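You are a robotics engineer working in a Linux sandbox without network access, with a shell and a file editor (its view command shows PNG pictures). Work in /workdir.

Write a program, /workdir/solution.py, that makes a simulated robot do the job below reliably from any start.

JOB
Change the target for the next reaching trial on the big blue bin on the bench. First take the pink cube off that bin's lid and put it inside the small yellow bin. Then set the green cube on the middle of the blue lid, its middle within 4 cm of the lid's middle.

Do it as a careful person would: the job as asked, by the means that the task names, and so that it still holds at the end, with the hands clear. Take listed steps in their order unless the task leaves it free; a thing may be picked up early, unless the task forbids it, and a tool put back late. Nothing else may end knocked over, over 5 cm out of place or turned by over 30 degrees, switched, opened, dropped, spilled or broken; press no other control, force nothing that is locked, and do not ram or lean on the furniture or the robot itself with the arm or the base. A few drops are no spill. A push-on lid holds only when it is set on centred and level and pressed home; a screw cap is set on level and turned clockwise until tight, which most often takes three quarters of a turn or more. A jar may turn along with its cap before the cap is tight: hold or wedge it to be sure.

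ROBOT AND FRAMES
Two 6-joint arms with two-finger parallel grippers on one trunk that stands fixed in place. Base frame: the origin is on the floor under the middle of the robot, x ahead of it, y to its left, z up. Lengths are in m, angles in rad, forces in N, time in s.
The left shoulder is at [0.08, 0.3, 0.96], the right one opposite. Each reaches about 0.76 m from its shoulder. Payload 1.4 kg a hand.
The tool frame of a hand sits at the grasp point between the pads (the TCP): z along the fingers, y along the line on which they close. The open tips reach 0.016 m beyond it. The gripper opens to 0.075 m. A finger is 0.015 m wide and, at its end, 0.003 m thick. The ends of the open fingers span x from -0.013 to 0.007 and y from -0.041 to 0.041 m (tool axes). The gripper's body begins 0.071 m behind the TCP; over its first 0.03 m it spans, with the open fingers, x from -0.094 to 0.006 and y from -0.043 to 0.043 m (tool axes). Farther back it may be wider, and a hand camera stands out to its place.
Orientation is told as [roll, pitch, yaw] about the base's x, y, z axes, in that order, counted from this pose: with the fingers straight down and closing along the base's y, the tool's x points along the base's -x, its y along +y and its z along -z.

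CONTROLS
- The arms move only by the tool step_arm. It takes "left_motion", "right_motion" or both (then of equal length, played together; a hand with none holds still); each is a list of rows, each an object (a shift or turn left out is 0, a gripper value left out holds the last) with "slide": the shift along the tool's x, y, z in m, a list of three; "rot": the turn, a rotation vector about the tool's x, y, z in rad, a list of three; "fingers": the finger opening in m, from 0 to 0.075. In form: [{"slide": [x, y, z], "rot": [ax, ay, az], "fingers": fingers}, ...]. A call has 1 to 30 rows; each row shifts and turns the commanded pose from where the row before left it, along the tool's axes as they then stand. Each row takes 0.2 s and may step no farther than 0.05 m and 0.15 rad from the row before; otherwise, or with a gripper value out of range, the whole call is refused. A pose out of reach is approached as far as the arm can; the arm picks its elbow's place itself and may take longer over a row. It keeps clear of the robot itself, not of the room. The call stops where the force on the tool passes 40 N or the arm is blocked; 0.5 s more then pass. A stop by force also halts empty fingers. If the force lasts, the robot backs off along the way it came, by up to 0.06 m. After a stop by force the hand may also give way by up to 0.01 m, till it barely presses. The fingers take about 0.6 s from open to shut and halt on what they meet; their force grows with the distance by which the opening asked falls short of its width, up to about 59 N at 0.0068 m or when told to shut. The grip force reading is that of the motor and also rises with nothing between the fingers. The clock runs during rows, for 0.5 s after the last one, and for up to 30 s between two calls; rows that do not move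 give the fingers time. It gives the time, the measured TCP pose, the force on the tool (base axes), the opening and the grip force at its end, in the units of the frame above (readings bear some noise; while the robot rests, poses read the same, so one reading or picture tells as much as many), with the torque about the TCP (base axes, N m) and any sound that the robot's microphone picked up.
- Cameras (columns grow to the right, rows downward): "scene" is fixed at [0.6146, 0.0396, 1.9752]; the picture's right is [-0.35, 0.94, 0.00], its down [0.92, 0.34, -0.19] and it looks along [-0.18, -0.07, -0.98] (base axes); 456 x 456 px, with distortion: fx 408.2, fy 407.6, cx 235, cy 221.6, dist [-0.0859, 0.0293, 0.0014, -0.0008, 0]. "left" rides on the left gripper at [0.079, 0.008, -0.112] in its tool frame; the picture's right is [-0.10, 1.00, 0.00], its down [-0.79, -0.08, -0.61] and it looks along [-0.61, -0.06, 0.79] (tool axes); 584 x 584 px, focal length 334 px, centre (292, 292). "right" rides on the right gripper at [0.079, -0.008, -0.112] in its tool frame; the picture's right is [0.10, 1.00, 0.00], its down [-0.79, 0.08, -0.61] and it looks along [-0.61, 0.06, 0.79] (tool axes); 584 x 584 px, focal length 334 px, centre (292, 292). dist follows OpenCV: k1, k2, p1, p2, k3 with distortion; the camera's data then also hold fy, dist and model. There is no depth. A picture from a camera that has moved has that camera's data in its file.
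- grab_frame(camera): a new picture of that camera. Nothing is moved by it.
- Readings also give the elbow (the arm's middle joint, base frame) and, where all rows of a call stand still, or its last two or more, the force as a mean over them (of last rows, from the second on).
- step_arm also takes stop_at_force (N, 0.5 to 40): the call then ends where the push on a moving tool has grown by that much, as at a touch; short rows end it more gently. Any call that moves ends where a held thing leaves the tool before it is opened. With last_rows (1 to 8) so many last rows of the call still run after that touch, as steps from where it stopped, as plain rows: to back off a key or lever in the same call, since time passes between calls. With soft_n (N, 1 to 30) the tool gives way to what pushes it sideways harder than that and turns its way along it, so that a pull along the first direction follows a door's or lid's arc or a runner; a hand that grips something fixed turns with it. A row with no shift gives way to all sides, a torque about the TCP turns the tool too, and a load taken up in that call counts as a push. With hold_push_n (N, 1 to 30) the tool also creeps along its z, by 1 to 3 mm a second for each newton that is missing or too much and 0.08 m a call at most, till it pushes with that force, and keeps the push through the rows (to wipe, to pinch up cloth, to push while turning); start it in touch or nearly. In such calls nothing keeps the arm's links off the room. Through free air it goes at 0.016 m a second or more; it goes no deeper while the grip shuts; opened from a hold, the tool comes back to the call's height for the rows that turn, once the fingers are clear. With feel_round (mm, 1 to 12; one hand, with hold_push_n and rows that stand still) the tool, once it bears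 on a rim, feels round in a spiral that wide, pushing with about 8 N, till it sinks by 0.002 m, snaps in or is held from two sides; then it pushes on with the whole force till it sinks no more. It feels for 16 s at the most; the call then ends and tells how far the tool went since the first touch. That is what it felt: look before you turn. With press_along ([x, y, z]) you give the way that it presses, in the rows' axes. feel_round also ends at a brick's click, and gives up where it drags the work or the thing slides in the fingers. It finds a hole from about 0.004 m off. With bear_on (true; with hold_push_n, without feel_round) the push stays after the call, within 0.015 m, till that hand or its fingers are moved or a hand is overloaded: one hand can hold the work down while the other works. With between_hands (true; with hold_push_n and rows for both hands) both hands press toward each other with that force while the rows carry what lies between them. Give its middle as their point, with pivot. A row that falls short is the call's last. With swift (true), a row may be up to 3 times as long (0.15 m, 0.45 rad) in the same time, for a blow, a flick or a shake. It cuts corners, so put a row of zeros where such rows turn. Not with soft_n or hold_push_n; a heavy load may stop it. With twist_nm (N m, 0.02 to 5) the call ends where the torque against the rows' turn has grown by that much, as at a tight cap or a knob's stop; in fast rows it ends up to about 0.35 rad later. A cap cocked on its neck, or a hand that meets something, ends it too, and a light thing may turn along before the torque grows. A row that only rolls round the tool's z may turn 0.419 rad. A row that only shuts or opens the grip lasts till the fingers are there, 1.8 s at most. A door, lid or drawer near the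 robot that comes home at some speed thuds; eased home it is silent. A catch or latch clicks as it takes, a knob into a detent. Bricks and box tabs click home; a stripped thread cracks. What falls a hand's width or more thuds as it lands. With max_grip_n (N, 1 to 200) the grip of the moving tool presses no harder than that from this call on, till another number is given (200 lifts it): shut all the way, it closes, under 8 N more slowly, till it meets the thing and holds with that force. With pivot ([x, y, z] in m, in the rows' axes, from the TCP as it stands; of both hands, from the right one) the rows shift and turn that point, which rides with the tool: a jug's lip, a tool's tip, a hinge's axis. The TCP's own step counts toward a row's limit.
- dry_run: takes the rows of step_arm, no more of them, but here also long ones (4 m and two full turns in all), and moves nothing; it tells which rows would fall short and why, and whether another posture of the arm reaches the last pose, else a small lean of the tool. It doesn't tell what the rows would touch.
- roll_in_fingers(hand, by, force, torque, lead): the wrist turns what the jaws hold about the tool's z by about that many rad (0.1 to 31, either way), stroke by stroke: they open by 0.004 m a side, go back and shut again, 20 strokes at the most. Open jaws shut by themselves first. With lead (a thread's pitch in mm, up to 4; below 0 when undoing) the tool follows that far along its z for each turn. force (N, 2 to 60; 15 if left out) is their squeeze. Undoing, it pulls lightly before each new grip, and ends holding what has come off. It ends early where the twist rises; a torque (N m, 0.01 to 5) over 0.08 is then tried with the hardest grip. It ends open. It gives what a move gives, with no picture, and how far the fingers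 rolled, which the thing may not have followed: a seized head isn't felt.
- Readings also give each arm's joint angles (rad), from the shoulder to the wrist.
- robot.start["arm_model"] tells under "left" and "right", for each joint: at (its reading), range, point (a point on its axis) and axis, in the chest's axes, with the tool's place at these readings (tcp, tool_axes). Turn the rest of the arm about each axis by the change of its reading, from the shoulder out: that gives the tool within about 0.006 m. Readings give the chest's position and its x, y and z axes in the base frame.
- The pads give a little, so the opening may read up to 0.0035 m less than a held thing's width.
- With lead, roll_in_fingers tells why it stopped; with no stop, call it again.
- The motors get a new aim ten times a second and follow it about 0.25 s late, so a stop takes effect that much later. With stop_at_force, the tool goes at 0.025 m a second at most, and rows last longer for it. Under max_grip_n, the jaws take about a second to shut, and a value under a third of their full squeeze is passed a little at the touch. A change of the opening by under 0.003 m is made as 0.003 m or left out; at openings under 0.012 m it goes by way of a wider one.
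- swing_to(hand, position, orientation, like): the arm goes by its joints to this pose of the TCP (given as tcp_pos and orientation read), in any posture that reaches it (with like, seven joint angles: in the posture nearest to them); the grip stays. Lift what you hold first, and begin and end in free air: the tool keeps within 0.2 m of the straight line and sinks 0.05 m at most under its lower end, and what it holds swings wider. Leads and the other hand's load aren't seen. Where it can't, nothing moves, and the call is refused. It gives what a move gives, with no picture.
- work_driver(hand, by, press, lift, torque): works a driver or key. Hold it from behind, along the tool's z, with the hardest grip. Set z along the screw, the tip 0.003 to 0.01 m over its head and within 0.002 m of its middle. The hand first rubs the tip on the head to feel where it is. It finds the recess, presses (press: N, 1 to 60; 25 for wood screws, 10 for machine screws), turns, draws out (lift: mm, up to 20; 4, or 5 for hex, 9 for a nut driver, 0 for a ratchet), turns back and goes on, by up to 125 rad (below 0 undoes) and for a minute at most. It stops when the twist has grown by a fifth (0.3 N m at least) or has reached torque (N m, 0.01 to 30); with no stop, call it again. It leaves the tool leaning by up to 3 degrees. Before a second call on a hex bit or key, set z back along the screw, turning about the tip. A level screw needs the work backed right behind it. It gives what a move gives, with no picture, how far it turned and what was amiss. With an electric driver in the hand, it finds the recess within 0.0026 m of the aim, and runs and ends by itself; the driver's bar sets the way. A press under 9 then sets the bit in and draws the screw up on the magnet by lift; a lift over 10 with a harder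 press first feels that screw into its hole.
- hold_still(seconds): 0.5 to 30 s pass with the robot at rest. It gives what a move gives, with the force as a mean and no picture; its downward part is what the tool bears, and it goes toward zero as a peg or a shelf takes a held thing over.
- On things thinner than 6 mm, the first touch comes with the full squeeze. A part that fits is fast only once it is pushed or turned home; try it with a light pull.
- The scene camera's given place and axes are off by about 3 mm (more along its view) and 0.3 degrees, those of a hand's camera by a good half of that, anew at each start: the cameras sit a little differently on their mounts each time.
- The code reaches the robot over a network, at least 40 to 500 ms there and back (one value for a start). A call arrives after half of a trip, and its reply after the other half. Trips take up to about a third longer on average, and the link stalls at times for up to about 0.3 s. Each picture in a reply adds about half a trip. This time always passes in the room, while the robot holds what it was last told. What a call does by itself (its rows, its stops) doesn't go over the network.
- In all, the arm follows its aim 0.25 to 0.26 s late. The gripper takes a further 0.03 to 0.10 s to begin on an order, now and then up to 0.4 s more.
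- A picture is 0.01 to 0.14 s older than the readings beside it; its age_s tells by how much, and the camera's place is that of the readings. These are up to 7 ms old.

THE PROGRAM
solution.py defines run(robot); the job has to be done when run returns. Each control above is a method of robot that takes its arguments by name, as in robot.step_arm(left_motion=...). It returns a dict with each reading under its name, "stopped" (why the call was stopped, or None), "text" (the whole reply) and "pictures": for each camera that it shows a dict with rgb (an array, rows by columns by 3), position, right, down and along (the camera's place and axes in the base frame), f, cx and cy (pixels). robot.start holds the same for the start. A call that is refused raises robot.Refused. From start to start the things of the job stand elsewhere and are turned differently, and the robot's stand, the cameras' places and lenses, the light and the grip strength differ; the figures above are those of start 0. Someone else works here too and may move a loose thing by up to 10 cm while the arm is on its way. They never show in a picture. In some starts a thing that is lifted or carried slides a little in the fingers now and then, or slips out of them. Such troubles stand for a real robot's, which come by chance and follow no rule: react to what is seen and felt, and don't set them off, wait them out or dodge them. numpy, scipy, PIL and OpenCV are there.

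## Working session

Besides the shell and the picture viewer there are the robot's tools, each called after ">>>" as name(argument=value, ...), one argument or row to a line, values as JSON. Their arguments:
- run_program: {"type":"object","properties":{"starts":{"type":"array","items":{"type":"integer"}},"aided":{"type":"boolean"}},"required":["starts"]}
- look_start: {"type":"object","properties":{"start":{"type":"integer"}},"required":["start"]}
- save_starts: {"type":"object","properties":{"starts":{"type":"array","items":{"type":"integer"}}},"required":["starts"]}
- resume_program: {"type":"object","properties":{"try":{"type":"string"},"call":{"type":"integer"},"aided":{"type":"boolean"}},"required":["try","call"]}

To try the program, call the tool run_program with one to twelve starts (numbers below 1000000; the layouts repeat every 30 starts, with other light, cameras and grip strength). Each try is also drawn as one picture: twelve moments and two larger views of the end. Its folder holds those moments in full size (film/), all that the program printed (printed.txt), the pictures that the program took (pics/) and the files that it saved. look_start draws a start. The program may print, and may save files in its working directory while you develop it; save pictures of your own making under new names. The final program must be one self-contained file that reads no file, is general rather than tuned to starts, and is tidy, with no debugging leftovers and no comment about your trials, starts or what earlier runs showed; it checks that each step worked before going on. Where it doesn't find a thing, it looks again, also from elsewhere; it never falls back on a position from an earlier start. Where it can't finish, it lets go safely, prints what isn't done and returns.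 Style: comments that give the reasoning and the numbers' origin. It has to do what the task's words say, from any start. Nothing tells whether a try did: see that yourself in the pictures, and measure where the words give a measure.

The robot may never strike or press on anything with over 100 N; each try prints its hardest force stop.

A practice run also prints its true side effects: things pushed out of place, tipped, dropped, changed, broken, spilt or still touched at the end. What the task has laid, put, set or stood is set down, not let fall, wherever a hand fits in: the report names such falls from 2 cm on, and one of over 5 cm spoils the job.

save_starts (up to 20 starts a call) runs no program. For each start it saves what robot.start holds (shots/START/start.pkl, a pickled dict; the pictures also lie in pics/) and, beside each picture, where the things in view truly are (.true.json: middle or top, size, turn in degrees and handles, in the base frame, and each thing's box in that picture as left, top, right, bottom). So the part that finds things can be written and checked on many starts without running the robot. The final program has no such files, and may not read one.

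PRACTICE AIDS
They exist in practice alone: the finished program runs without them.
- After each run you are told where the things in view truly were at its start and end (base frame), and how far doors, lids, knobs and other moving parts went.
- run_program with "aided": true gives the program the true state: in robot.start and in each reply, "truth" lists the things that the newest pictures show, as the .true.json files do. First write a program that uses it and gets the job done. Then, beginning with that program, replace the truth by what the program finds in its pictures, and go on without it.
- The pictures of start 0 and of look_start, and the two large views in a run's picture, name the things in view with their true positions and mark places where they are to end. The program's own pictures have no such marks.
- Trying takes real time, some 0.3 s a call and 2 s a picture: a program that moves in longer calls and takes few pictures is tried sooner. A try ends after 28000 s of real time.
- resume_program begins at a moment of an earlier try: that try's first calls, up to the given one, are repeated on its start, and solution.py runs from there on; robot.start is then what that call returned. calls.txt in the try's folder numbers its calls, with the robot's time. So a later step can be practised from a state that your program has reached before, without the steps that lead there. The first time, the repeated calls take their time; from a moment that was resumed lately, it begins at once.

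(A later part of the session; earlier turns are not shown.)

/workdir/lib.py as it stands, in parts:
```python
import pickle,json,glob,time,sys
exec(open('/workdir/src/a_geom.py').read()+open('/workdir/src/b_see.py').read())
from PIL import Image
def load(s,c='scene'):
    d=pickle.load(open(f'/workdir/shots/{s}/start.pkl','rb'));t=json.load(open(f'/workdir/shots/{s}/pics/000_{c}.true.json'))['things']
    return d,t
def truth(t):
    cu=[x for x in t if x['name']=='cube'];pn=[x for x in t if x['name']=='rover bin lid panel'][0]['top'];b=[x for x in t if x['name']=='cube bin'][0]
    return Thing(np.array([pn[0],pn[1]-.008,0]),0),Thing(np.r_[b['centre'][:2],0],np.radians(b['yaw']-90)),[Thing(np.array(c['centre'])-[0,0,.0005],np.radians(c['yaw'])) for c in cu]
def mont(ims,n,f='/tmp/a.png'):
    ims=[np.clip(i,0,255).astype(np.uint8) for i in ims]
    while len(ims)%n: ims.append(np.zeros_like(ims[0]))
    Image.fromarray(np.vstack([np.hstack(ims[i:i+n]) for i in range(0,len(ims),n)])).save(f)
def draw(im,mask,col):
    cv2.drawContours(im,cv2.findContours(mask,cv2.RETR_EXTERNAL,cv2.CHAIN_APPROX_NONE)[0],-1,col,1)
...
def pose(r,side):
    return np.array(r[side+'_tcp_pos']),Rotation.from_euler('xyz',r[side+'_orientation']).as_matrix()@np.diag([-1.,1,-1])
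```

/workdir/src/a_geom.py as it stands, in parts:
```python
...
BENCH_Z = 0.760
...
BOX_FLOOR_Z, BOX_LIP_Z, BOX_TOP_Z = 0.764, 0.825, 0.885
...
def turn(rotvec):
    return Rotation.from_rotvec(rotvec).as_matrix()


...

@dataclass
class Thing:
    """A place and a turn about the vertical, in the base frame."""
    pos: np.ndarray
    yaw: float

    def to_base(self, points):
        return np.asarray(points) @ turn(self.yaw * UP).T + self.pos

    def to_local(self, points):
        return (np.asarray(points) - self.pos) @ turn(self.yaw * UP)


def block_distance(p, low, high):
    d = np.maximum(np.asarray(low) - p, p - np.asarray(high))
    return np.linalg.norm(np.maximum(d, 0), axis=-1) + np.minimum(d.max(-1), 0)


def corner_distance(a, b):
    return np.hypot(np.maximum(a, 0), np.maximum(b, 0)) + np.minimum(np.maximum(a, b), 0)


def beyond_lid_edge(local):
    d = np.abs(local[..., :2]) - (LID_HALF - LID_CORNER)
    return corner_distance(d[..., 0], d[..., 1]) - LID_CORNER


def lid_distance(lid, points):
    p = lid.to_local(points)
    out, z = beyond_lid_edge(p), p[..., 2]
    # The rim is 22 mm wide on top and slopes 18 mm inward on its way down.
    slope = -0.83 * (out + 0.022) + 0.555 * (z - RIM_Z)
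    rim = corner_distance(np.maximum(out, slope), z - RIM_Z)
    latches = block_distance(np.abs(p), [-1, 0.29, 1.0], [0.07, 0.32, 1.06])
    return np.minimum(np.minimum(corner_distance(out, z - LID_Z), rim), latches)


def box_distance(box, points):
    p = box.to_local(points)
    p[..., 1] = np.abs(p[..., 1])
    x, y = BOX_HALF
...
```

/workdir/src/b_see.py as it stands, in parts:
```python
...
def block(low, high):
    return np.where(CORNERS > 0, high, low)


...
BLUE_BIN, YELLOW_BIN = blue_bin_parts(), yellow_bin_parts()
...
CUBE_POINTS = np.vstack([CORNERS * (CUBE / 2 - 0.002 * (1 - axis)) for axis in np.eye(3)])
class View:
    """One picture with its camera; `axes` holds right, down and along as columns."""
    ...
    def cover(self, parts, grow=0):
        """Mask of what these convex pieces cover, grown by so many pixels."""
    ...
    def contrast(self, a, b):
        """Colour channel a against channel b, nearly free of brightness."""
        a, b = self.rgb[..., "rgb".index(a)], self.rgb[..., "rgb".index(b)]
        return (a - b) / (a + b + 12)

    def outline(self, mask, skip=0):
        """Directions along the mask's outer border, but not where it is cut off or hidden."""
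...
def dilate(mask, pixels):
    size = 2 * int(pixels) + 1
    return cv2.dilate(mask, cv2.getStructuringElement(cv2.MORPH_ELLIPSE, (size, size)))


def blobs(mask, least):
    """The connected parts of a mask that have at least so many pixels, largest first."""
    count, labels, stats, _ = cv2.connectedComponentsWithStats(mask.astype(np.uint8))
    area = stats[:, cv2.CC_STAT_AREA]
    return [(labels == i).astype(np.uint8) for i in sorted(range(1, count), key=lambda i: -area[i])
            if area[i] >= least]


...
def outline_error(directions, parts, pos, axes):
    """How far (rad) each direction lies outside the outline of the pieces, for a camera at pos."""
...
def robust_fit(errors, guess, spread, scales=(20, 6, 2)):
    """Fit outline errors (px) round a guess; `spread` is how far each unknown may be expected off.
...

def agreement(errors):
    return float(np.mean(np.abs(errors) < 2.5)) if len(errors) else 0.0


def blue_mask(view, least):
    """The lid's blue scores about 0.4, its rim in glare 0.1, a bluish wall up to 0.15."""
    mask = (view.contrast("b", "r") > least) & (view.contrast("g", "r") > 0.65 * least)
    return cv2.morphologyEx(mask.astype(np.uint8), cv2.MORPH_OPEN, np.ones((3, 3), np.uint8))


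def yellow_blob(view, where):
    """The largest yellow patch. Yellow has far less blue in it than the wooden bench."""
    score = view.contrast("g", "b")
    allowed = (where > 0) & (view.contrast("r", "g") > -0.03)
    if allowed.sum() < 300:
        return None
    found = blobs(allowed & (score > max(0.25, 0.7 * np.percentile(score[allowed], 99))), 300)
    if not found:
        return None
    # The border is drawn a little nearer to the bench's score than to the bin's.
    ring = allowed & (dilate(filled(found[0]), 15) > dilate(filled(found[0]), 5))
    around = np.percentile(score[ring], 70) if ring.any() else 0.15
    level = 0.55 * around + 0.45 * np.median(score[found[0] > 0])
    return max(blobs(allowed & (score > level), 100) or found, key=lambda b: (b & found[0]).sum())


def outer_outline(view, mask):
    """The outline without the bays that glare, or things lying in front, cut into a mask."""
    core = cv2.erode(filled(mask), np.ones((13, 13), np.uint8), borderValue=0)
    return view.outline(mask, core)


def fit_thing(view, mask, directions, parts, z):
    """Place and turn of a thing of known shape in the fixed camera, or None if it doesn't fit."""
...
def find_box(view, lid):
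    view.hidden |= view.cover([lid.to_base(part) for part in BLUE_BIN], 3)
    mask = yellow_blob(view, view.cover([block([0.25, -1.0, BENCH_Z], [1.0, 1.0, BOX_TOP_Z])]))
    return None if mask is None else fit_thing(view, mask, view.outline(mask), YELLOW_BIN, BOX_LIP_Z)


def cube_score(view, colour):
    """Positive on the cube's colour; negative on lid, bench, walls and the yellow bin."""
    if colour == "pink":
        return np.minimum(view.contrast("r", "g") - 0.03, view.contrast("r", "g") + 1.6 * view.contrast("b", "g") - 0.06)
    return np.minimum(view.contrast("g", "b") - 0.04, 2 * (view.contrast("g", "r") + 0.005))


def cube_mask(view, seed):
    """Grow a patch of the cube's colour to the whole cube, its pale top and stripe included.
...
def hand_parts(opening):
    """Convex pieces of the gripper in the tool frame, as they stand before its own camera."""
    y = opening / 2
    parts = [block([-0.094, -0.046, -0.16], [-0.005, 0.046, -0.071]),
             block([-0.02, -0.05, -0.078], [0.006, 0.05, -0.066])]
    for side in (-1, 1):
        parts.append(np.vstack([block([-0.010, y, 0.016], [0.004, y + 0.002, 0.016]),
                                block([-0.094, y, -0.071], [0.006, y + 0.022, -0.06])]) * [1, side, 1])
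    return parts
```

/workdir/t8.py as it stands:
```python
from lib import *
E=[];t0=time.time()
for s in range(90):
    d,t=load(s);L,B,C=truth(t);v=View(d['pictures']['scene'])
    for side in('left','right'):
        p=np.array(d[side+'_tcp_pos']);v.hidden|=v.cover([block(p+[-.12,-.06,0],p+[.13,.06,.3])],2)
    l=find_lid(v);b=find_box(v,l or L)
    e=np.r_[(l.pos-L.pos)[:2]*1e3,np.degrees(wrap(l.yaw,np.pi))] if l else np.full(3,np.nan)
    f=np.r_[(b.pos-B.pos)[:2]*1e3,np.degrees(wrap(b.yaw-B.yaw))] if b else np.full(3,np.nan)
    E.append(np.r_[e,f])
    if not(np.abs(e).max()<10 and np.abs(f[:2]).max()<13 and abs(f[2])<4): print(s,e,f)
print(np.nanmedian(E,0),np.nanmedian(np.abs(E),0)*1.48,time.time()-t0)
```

View /tmp/a.png

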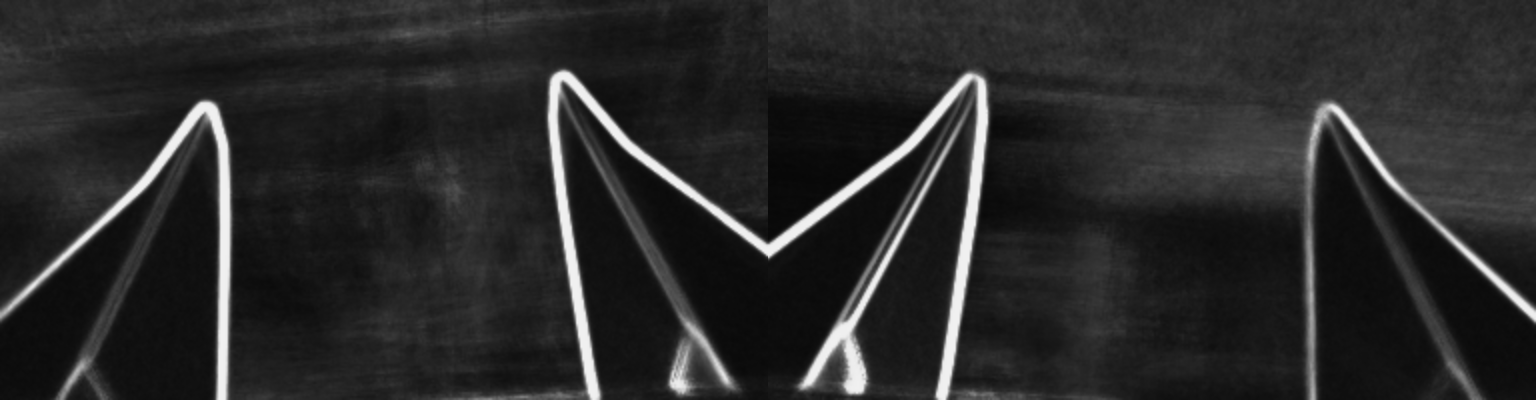

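```bash
cd /workdir && python3 - <<'E'
s=open('src/b_see.py').read()
a=s.index('def yellow_blob');b=s.index('def outer_outline')
s=s[:a]+'''def yellow_mask(view):
    """Yellow has far less blue in it than the wooden bench, whose score is taken from the picture."""
    score, warmth = view.contrast("g", "b"), view.contrast("r", "g")
    wood = (warmth > 0.04) & (score > 0.07) & (score < 0.28) & (view.rgb[..., 0] > 120)
    level = np.clip(np.median(score[wood]) + 0.12, 0.23, 0.33) if wood.sum() > 500 else 0.28
    return ((score > level) & (warmth > -0.03)).astype(np.uint8)


'''+s[b:]
s=s.replace('''    mask = yellow_blob(view, view.cover([block([0.25, -1.0, BENCH_Z], [1.0, 1.0, BOX_TOP_Z])]))
    return None if mask is None else fit_thing(view, mask, view.outline(mask), YELLOW_BIN, BOX_LIP_Z)
''','''    for mask in blobs(yellow_mask(view), 400)[:3]:
        box = fit_thing(view, mask, view.outline(mask), YELLOW_BIN, BOX_LIP_Z)
        if box is not None:
            return box
    return None
''')
s=s.replace('''block([-0.094, y, -0.071], [0.006, y + 0.022, -0.06])''','''block([-0.094, y, -0.071], [0.006, y + 0.023, -0.06])''')
s+='''

@dataclass
class Sighting:
    """What one picture of a hand's camera tells."""
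    twist: np.ndarray      # true turn of the hand against its reading, a rotation vector
    shift: np.ndarray      # true place of the TCP against its reading
    stage: Thing           # the lid or the yellow bin
    stage_share: float     # share of its outline that fits
    cube: Thing = None
    cube_share: float = 0.0


def fit_hand_view(view, tcp, prior, parts, stage_outline, stage_spread, cube_outline=None):
    """Fit the hand's error, the stage and the cube to one picture, starting from `prior`.

    The readings are off by some millimetres and 2 to 6 degrees. The stage's far-flung outline
    fixes the turn; the cube's size and its resting height fix its place.
    """
    with_cube = cube_outline is not None
    guess = np.r_[prior.twist, prior.shift, prior.stage.pos[:2], prior.stage.yaw]
    spread = np.r_[0.045, 0.045, 0.045, 0.004, 0.004, 0.005, stage_spread]
    if with_cube:
        guess, spread = np.r_[guess, prior.cube.pos, prior.cube.yaw], np.r_[spread, 0.05, 0.05, 0.0015, 0.25]

    def both(x):
        R = turn(x[:3])
        pos, axes = tcp + x[3:6] + R @ (view.pos - tcp), R @ view.axes
        pieces = [Thing(np.r_[x[6:8], 0], x[8]).to_base(part) for part in parts]
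        found = [outline_error(stage_outline, pieces, pos, axes)]
        if with_cube:
            found.append(outline_error(cube_outline, [Thing(x[9:12], x[12]).to_base(CUBE_POINTS)], pos, axes))
        return [e * view.focal[0] + 0.5 for e in found]
    x = robust_fit(lambda x: np.concatenate(both(x)), guess, spread, scales=(40, 12, 3))
    errors = both(x)
    seen = Sighting(x[:3], x[3:6], Thing(np.r_[x[6:8], 0], x[8]), agreement(errors[0], 4))
    if with_cube:
        seen.cube, seen.cube_share = Thing(x[9:12], x[12]), agreement(errors[1], 3)
    return seen
'''
s=s.replace('''def agreement(errors):
    return float(np.mean(np.abs(errors) < 2.5))''','''def agreement(errors, pixels=2.5):
    return float(np.mean(np.abs(errors) < pixels))''')
open('src/b_see.py','w').write(s)
E
python3 t8.py
cat > t12.py <<'E'
from lib import *
t0=time.time();n=0
for f in sorted(glob.glob('runs/007_*/log.pkl'))[:int(sys.argv[1])]:
    print(f)
    for e in pickle.load(open(f,'rb')):
        if e['cam']=='scene' or e['tag'] in('shut','survey','box_far','mid_far'): continue
        L,B,C=truth(e['truth'])
        v=View(e['pic']);p,R=pose(e['reading'],e['cam'])
        v.hidden=v.cover([q@R.T+p for q in hand_parts(e['reading'][e['cam']+'_opening'])],9)
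        col=e['tag'].split('_')[0];z=np.zeros(3);n+=1
        if col=='box':
            m=blobs(yellow_mask(v),500)[0]
            s=fit_hand_view(v,p,Sighting(z,z,B,0),YELLOW_BIN,v.outline(m),[.002,.002,.01]);S=B
        else:
            co=None;c=None
            m=sum(blobs(blue_mask(v,.18)&~v.hidden,300))
            if col!='mid':
                c=C[0 if col=='pink' else 1]
                cm=cube_mask(v,blobs(cube_score(v,col)>0,100)[0]);co=v.outline(cm)
                v.hidden|=dilate(cm,5)
            v.hidden=dilate(v.hidden,2)
            s=fit_hand_view(v,p,Sighting(z,z,L,0,c),BLUE_BIN,outer_outline(v,m),[.002,.002,.005],co);S=L
        print('%5s %-10s'%(e['cam'],e['tag']),'twist',np.degrees(s.twist),'shift',s.shift*1e3,'stage',(s.stage.pos-S.pos)[:2]*1e3,'%.2f'%s.stage_share,*(['cube',(s.cube.pos-c.pos)*1e3,'%.0f %.2f'%(np.degrees(s.cube.yaw),s.cube_share)] if s.cube else []))
print((time.time()-t0)/n)
E
python3 t12.py 5
```

```text
6 [ 3.2 -3.   0.1] [ -5.4   1.4 179.6]
14 [-15.   -8.6   0.2] [-15.2  -7.7   0.2]
16 [5.1 2.8 0.1] [  -4.2    3.3 -178. ]
35 [-4.1  6.9  0.3] [ -12.3    6.2 -179. ]
40 [ 5.3 -7.2  0.2] [  -0.2   -9.4 -179.1]
41 [-7.7  0.1  0.7] [ -20.9    0.3 -177.9]
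47 [10.4 -4.2  0.7] [ 4.  -6.1  0.7]
49 [10.3 -1.9  0.1] [ 4.1  0.4 -0.2]
52 [ 6.6  2.2 -0.1] [nan nan nan]
53 [ 5.3 -9.3 -0.1] [  7.6 -13.6   2.9]
60 [15.4 -6.   0.1] [ 9.6 -5.9  1.9]
62 [11.6  1.6  0.2] [6.9 2.1 3. ]
71 [ 7.1 -9.5  0.1] [  7.8 -14.8   2.5]
75 [-4.8  1.5  0.2] [ -12.     4.6 -179.8]
80 [ 3.4 -0.7 -0.4] [  -1.    -7.7 -179.2]
81 [ 2.7 -0.4 -0. ] [  -5.1    1.4 -179.6]
82 [ 2.4 -3.   0.5] [  -5.2   -2.7 -178.5]
84 [-6.5 -1.1 -0.3] [ -8.8  -3.  179.7]
[ 1.3 -0.7  0.1  1.  -0.6  0.8] [4.5 3.9 0.3 6.2 4.8 1.7] 20.516868114471436
runs/007_start0/log.pkl
right pink_far   twist [-1.   2.6 -1.6] shift [ -1.8  -0.2 -14.5] stage [0.5 0. ] 0.97 cube [-7.4  2.4  1.1] -2 1.00
right pink_near  twist [-0.5  2.3 -1.8] shift [  0.1  -2.  -11.1] stage [-0.   0.5] 0.96 cube [-4.5 -0.9  0.3] -1 1.00
right green_far  twist [0.9 1.2 3.7] shift [-3.4  0.8 -7.4] stage [ 0.9 -0.2] 0.80 cube [-5.7  1.3  0.9] 3 1.00
right green_near twist [1.3 1.5 2. ] shift [-3.1  1.2 -6.3] stage [ 0.8 -0.3] 0.78 cube [-5.2  1.1  0.8] 3 1.00
right green_at   twist [1.5 1.7 1.7] shift [-1.5  1.2 -5.5] stage [ 0.4 -0.3] 0.86 cube [-3.5  0.7  0.6] 2 1.00
right mid_near   twist [0.9 3.4 1.9] shift [-0.   0.6 -4.5] stage [ 0.  -0.2] 0.95
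 left pink_far   twist [-2.4 -8.2  0.1] shift [-3.9 -0.2 33.2] stage [1. 0.] 0.99 cube [-2.5 13.3  1. ] 5 1.00
 left box_near   twist [ 0.3 -2.5 -1.3] shift [-4.1  0.1  4.9] stage [ 1. -0.] 0.88
 left box_at     twist [-0.2 -2.4 -1.1] shift [-4.7  0.6  4.4] stage [ 1.2 -0.2] 0.82
runs/007_start1/log.pkl
right pink_far   twist [ 0.2 -1.5 -1.4] shift [ 0.7  3.8 -0.9] stage [-0.2 -0.9] 0.88 cube [ 1.1 -0.2  2.1] -1 0.94
right pink_near  twist [ 0.7 -0.9  0.9] shift [0.3 5.8 2.6] stage [-0.1 -1.5] 0.85 cube [3.9 2.7 3.7] 0 0.89
right green_far  twist [ 0.2 -2.5  1.8] shift [-1.8 -0.  -0.6] stage [0.5 0. ] 0.82 cube [-0.4 -0.1  1.3] 1 1.00
right green_near twist [ 0.4 -2.   1.4] shift [-1.4 -0.   1.3] stage [0.4 0. ] 0.83 cube [ 1.8 -1.3  1. ] 2 1.00
right green_at   twist [ 0.2 -2.1  1.6] shift [-0.7  0.5  1.1] stage [ 0.2 -0.1] 0.76 cube [16.  -1.2  0.6] 6 1.00
right mid_near   twist [-0.3 -0.7  2.5] shift [-0.4  0.9  5.7] stage [ 0.1 -0.2] 0.91
 left pink_far   twist [ 1.5  2.7 -1.9] shift [ -0.2   1.7 -19.4] stage [ 0.1 -0.4] 0.82 cube [-7.6 -2.7  2.7] 0 0.87
 left box_near   twist [-1.9  2.5  1.1] shift [-8.9 -4.7 -6.1] stage [2.2 1.2] 0.93
 left box_at     twist [-5.2  3.3 -0.2] shift [ -0.2  -3.8 -10.6] stage [0. 1.] 0.32
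runs/007_start11/log.pkl
right pink_far   twist [-0.2  1.1 -0.3] shift [ 0.6  0.4 -5.5] stage [-0.1 -0.1] 0.99 cube [ 0.8 -2.   1.9] 0 1.00
right pink_near  twist [-0.2  1.2  0.3] shift [-0.2  0.1 -5.4] stage [ 0. -0.] 0.99 cube [-1.1 -2.4  1.5] -4 1.00
right green_far  twist [ 2.4  1.3 -6.6] shift [-15.   -0.7  -4.3] stage [3.8 0.2] 0.44 cube [-17.8  -8.9   1.2] -6 1.00
right green_near twist [-1.8 -0.9 14.7] shift [-12.9  -3.   -4.9] stage [3.3 0.8] 0.74 cube [-15.6   3.1   1.7] 17 1.00
right green_at   twist [-1.6 -0.9 16.3] shift [-14.9  -2.5  -4.3] stage [3.8 0.6] 0.74 cube [-18.5   2.    1.6] 19 1.00
right mid_near   twist [-0.3  1.3  0.7] shift [-0.7  0.2  0.2] stage [ 0.2 -0. ] 0.98
 left pink_far   twist [ 5.   3.  -0.8] shift [ -9.2   5.  -25.8] stage [ 2.3 -1.3] 0.88 cube [-9.  -0.1  2.1] 4 0.84
 left box_near   twist [ 0.7  2.8 -1.4] shift [-4.7  2.8 -5.6] stage [ 1.2 -0.7] 0.83
 left box_at     twist [ 0.   2.9 -1.4] shift [-5.8  3.9 -5. ] stage [ 1.5 -1. ] 0.79
runs/007_start15/log.pkl
right pink_far   twist [ 1.2  1.2 -2. ] shift [-0.7  2.3 -5.2] stage [ 0.2 -0.6] 0.99 cube [1.  1.5 1.4] -0 1.00
right pink_near  twist [ 1.3  1.5 -2.1] shift [ 0.5  0.7 -4.4] stage [-0.1 -0.2] 0.99 cube [ 5.6 -0.   1.3] 1 1.00
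right green_far  twist [ 2.6 -0.1 -0.7] shift [-2.   1.3 -4.5] stage [ 0.5 -0.3] 0.87 cube [1.4 0.6 0.1] 2 1.00
right green_near twist [ 2.1 -0.1  1.9] shift [-1.8  0.7 -2.9] stage [ 0.4 -0.2] 0.87 cube [1.9 1.1 0.3] 5 1.00
right green_at   twist [2.2 0.1 1.7] shift [-0.3  0.6 -1.2] stage [ 0.1 -0.2] 0.96 cube [4.9 0.8 0.2] 4 1.00
right mid_near   twist [2.5 1.  0.7] shift [ 0.3  0.3 -2. ] stage [-0.1 -0.1] 1.00
 left pink_far   twist [ 1.6 -0.9 -2. ] shift [-0.9  2.5 -8.3] stage [ 0.2 -0.6] 0.88 cube [-8.9  2.8  1.4] 1 0.86
 left box_near   twist [-0.1  0.5 -0.8] shift [-6.1 -0.3 -2.7] stage [1.5 0.1] 0.88
 left box_at     twist [-0.5  0.4 -0.6] shift [-7.1 -0.5 -1.5] stage [1.8 0.1] 0.91
runs/007_start25/log.pkl
right pink_far   twist [-4.7  7.2 -5.5] shift [  1.   -5.  -33.6] stage [-0.3  1.3] 0.92 cube [ 5.6 -2.2  2.4] -6 1.00
right pink_near  twist [-1.7  1.4 -3. ] shift [-0.7 -2.4 -7.7] stage [0.2 0.6] 0.90 cube [-2.2  0.1 -0.2] 1 1.00
right green_far  twist [-0.2  3.4 -0.7] shift [ -0.6   1.  -17.1] stage [ 0.2 -0.3] 0.97 cube [ 1.5 -0.   0.9] 1 1.00
right green_near twist [-0.5  0.9 -0.6] shift [-2.5  1.3 -1.7] stage [ 0.6 -0.3] 0.82 cube [-3.4  0.8 -0. ] 2 1.00
right green_at   twist [-0.8  3.1  1. ] shift [-0.4  0.2 -8.2] stage [ 0.1 -0. ] 0.98 cube [1.1 0.5 0.8] 3 1.00
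right mid_near   twist [-1.2  5.4 -0.2] shift [-0.3 -0.1 -6.3] stage [0.1 0. ] 0.45
 left pink_far   twist [-1.  -0.6 -0.5] shift [ 0.2 -2.9 -9.4] stage [-0.   0.7] 0.91 cube [-11.5  -0.6  -0.2] -4 0.94
 left box_near   twist [-1.  -0.4  2.3] shift [-5.6 -1.4 -5.1] stage [1.4 0.4] 0.91
 left box_at     twist [-1.1 -0.4  2.6] shift [-6.2 -1.3 -4.9] stage [1.5 0.3] 0.94
0.1366198221842448
```

```bash
cd /workdir && cat > t13.py <<'E'
from lib import *
ims=[]
for st,cam,tag in [(25,'right','pink_far'),(11,'right','green_near'),(0,'left','pink_far'),(1,'left','box_at'),(25,'right','mid_near'),(11,'left','pink_far')]:
    for e in pickle.load(open(f'runs/007_start{st}/log.pkl','rb')):
        if (e['cam'],e['tag'])!=(cam,tag): continue
        L,B,C=truth(e['truth'])
        v=View(e['pic']);p,R=pose(e['reading'],e['cam']);im=e['pic']['rgb'].copy()
        v.hidden=v.cover([q@R.T+p for q in hand_parts(e['reading'][e['cam']+'_opening'])],9)
        col=e['tag'].split('_')[0];z=np.zeros(3)
        if col=='box':
            m=blobs(yellow_mask(v),500)[0];o=v.outline(m);P=YELLOW_BIN
            s=fit_hand_view(v,p,Sighting(z,z,B,0),P,o,[.002,.002,.01]);S=B
        else:
            co=None;c=None
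            m=sum(blobs(blue_mask(v,.18)&~v.hidden,300))
            if col!='mid':
                c=C[0 if col=='pink' else 1]
                cm=cube_mask(v,blobs(cube_score(v,col)>0,100)[0]);co=v.outline(cm)
                v.hidden|=dilate(cm,5)
            v.hidden=dilate(v.hidden,2);o=outer_outline(v,m);P=BLUE_BIN
            s=fit_hand_view(v,p,Sighting(z,z,L,0,c),P,o,[.002,.002,.005],co);S=L
        draw(im,v.cover([S.to_base(q) for q in P]),(255,255,255))
        Rr=turn(s.twist);v.pos=p+s.shift+Rr@(v.pos-p);v.axes=Rr@v.axes
        draw(im,v.cover([s.stage.to_base(q) for q in P]),(0,255,0))
        if s.cube: draw(im,v.cover([s.cube.to_base(CUBE_POINTS)]),(0,255,0))
        for q in o*v.focal+v.centre: cv2.circle(im,tuple(int(x) for x in q),2,(255,0,0),-1)
        ims.append(im[::-1,::-1][150:])
mont(ims,3)
E
python3 t13.py
```

```text
(no output)
```

View /tmp/a.png

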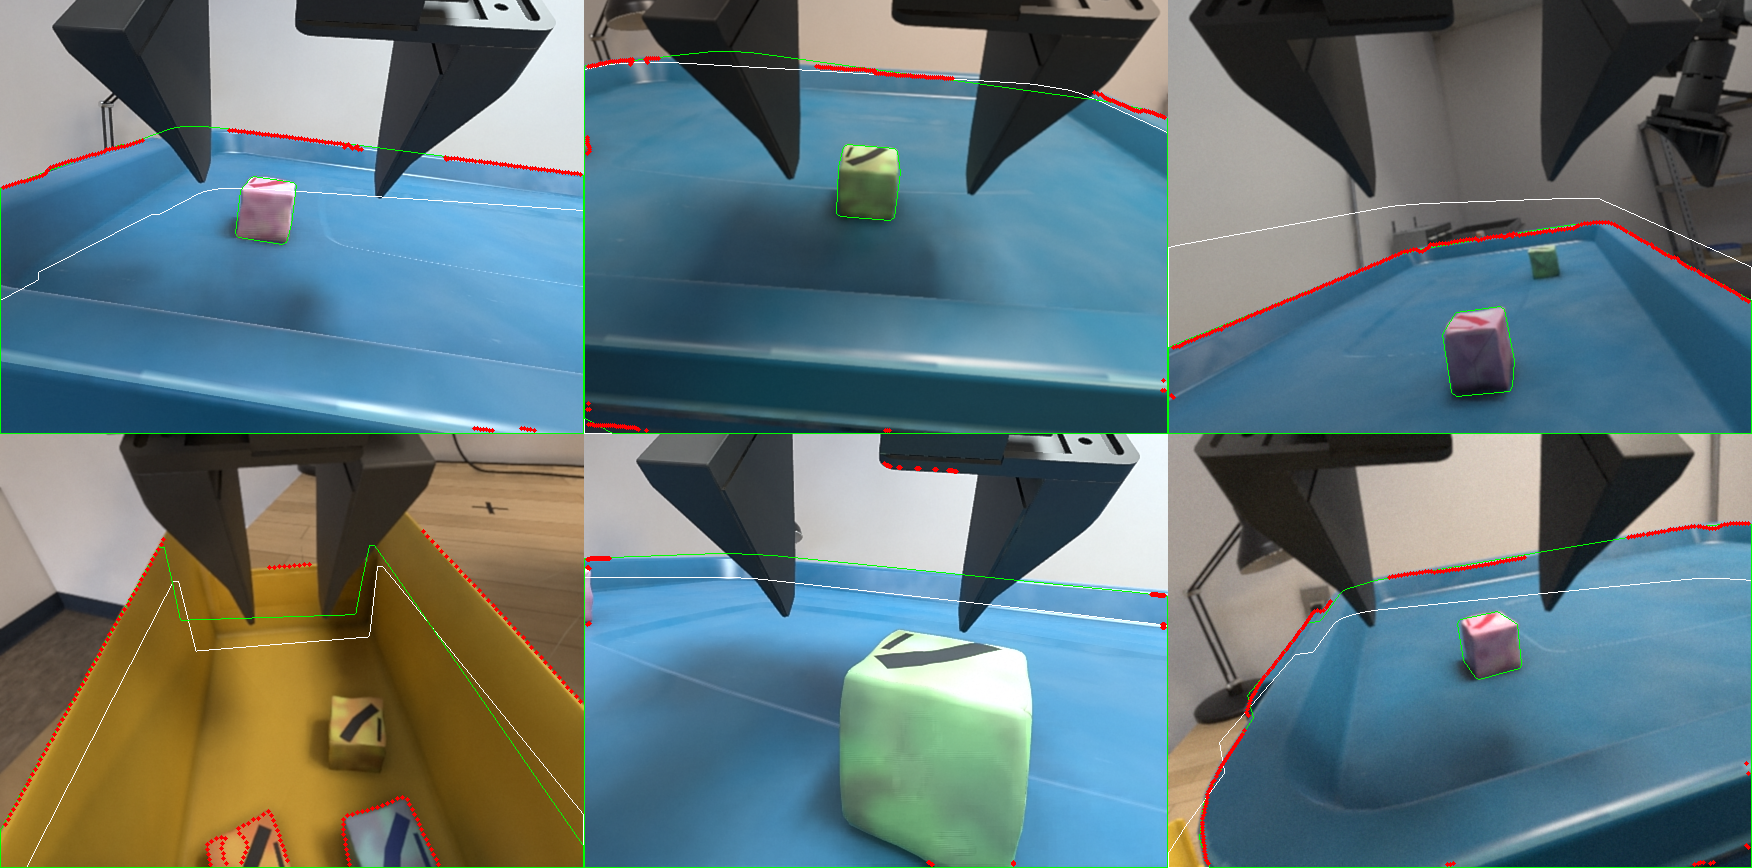

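```bash
cd /workdir && ls && cat src/a_geom.py
```

```text
base.py
kin.py
lib.py
mont.py
pics
runs
shots
solution.py
src
start0
summ.py
t1.py
t10.py
t11.py
t12.py
t13.py
t2.py
t3.py
t4.py
t5.py
t6.py
t7.py
t8.py
t9.py
import itertools
from dataclasses import dataclass

import cv2
import numpy as np
from scipy.optimize import least_squares
from scipy.spatial import cKDTree
from scipy.spatial.transform import Rotation

# Sizes of the things, in m. They are the same wherever the things stand.
CUBE = 0.031
BENCH_Z = 0.760
LID_Z, RIM_Z = 1.038, 1.065          # the lid's sunken face and its rim
LID_HALF, LID_CORNER = np.array([0.201, 0.300]), 0.060
BOX_HALF = np.array([0.1175, 0.075])  # yellow bin; its +x end is the low one
BOX_FLOOR_Z, BOX_LIP_Z, BOX_TOP_Z = 0.764, 0.825, 0.885

UP = np.array([0.0, 0.0, 1.0])
CORNERS = np.array(list(itertools.product([-1.0, 1.0], repeat=3)))


def turn(rotvec):
    return Rotation.from_rotvec(rotvec).as_matrix()


def rotvec(R):
    return Rotation.from_matrix(R).as_rotvec()


def wrap(angle, period=2 * np.pi):
    return (angle + period / 2) % period - period / 2


def tool_axes(heading, dip):
    """Fingers pointing `dip` below level toward `heading`, closing level."""
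    heading, dip = np.broadcast_arrays(heading, dip)
    z = np.stack([np.cos(dip) * np.cos(heading), np.cos(dip) * np.sin(heading), -np.sin(dip)], -1)
    y = np.stack([-np.sin(heading), np.cos(heading), np.zeros_like(heading)], -1)
    return np.stack([np.cross(y, z), y, z], -1)


def heading_dip(R):
    return np.arctan2(-R[0, 1], R[1, 1]), np.arctan2(-R[2, 2], -R[2, 0])


@dataclass
class Thing:
    """A place and a turn about the vertical, in the base frame."""
    pos: np.ndarray
    yaw: float

    def to_base(self, points):
        return np.asarray(points) @ turn(self.yaw * UP).T + self.pos

    def to_local(self, points):
        return (np.asarray(points) - self.pos) @ turn(self.yaw * UP)


def block_distance(p, low, high):
    d = np.maximum(np.asarray(low) - p, p - np.asarray(high))
    return np.linalg.norm(np.maximum(d, 0), axis=-1) + np.minimum(d.max(-1), 0)


def corner_distance(a, b):
    return np.hypot(np.maximum(a, 0), np.maximum(b, 0)) + np.minimum(np.maximum(a, b), 0)


def beyond_lid_edge(local):
    d = np.abs(local[..., :2]) - (LID_HALF - LID_CORNER)
    return corner_distance(d[..., 0], d[..., 1]) - LID_CORNER


def lid_distance(lid, points):
    p = lid.to_local(points)
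    out, z = beyond_lid_edge(p), p[..., 2]
    # The rim is 22 mm wide on top and slopes 18 mm inward on its way down.
    slope = -0.83 * (out + 0.022) + 0.555 * (z - RIM_Z)
    rim = corner_distance(np.maximum(out, slope), z - RIM_Z)
    latches = block_distance(np.abs(p), [-1, 0.29, 1.0], [0.07, 0.32, 1.06])
    return np.minimum(np.minimum(corner_distance(out, z - LID_Z), rim), latches)


def box_distance(box, points):
    p = box.to_local(points)
    p[..., 1] = np.abs(p[..., 1])
    x, y = BOX_HALF
    wall = 0.010
    return np.minimum.reduce([
        block_distance(p, [-x, y - wall, 0], [x, y, BOX_TOP_Z]),
        block_distance(p, [-x, -y, 0], [-x + wall, y, BOX_TOP_Z]),
        block_distance(p, [x - 2 * wall, -y, 0], [x, y, BOX_LIP_Z]),
        block_distance(p, [-x, -y, 0], [x, y, BOX_FLOOR_Z])])


def hand_balls(opening):
    """The hand as balls (x, y, z, radius) in the tool frame; the four at the tips come first."""
    balls = []
    y = opening / 2
    for side in (-1, 1):
        balls += [(x, side * (y + 0.002), 0.013, 0.003) for x in (0.003, -0.009)]
    for side in (-1, 1):
        balls += [(-0.002, side * (y + 0.004), -0.02, 0.008), (-0.004, side * (y + 0.005), -0.045, 0.010),
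                  (-0.04, side * (y + 0.005), -0.045, 0.010)]
        balls += [(x, side * max(0.033, y + 0.006), z, 0.012)
                  for x in (-0.005, -0.045, -0.083) for z in (-0.08, -0.095)]
    balls += [(x, 0, -0.083, 0.012) for x in (-0.005, -0.083)]
    balls += [(-0.045, 0, z, 0.035) for z in (-0.12, -0.16, -0.20)] + [(-0.105, 0, -0.166, 0.04)]
    balls += [(x, 0, -0.122, 0.006) for x in (0.01, 0.03, 0.045, 0.06, 0.07)]
    return np.array(balls)


class Kinematics:
    """Closed-form reach test: three parallel joints in a plane, then a wrist whose axes meet."""

    def __init__(self, start, side):
        model = start["arm_model"][side]
        chest = np.array(start["chest position"])
        point = np.array(model["point"]) + chest
        tcp, axes = np.array(model["tcp"]) + chest, np.array(model["tool_axes"]).T
        roll_axis = np.array(model["axis"][6])
        wrist = point[6] + roll_axis * ((point[5] - point[6]) @ roll_axis)
        self.foot = np.r_[point[0, :2], point[1, 2]]
        self.offset = np.linalg.norm(point[1] - self.foot)
        self.upper = np.linalg.norm(point[3] - point[1])
        self.fore = np.linalg.norm(point[4] - point[3])
        self.link = np.linalg.norm(wrist - point[4])
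        self.wrist = axes.T @ (wrist - tcp)
        joints = [1, 3, 4, 5, 6]
        travel = np.array(model["range"])[joints] - np.array(model["at"])[joints, None]
        self.limits = travel + self.solve(tcp, axes)[0][:, None]
        # Wrist yaw and roll reach equally far both ways, whatever their sign in the model.
        self.limits[3:] = np.diff(travel[3:]) * [-0.5, 0.5]

    def solve(self, p, R):
        """Joint angles, the stretch that is left (m), and the two ends of the forearm."""
        wrist = p + R @ self.wrist - self.foot
        out = wrist * [1, 1, 0]
        out = out / np.linalg.norm(out, axis=-1, keepdims=True)
        x, y, z = R[..., 0], R[..., 1], R[..., 2]
        pitch = np.arctan2(-z[..., 2], (z * out).sum(-1))
        r = (wrist * out).sum(-1) - self.link * np.cos(pitch) - self.offset
        h = wrist[..., 2] + self.link * np.sin(pitch)
        span = np.hypot(r, h)
        bend = np.arccos(np.clip((span**2 - self.upper**2 - self.fore**2) / (2 * self.upper * self.fore), -1, 1))
        rise = np.arctan2(h, r) + np.arctan2(self.fore * np.sin(bend), self.upper + self.fore * np.cos(bend))
        across = np.sin(pitch)[..., None] * out + np.cos(pitch)[..., None] * UP
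        angles = np.stack([-rise, bend, pitch + rise - bend,
                           np.arcsin(np.clip((z * np.cross(UP, out)).sum(-1), -1, 1)),
                           np.arctan2((y * across).sum(-1), -(x * across).sum(-1))], -1)

        def in_plane(r, h):
            return self.foot + (self.offset + r)[..., None] * out + h[..., None] * UP
        return (angles, self.upper + self.fore - span,
                in_plane(self.upper * np.cos(rise), self.upper * np.sin(rise)), in_plane(r, h))

    def slack(self, p, R):
        """How far (m) the pose lies inside the reach; a joint's range counts at 0.1 m a radian."""
        angles, stretch = self.solve(p, R)[:2]
        inside = np.minimum(angles - self.limits[:, 0], self.limits[:, 1] - angles)
        return np.minimum(stretch, 0.1 * inside.min(-1))
```

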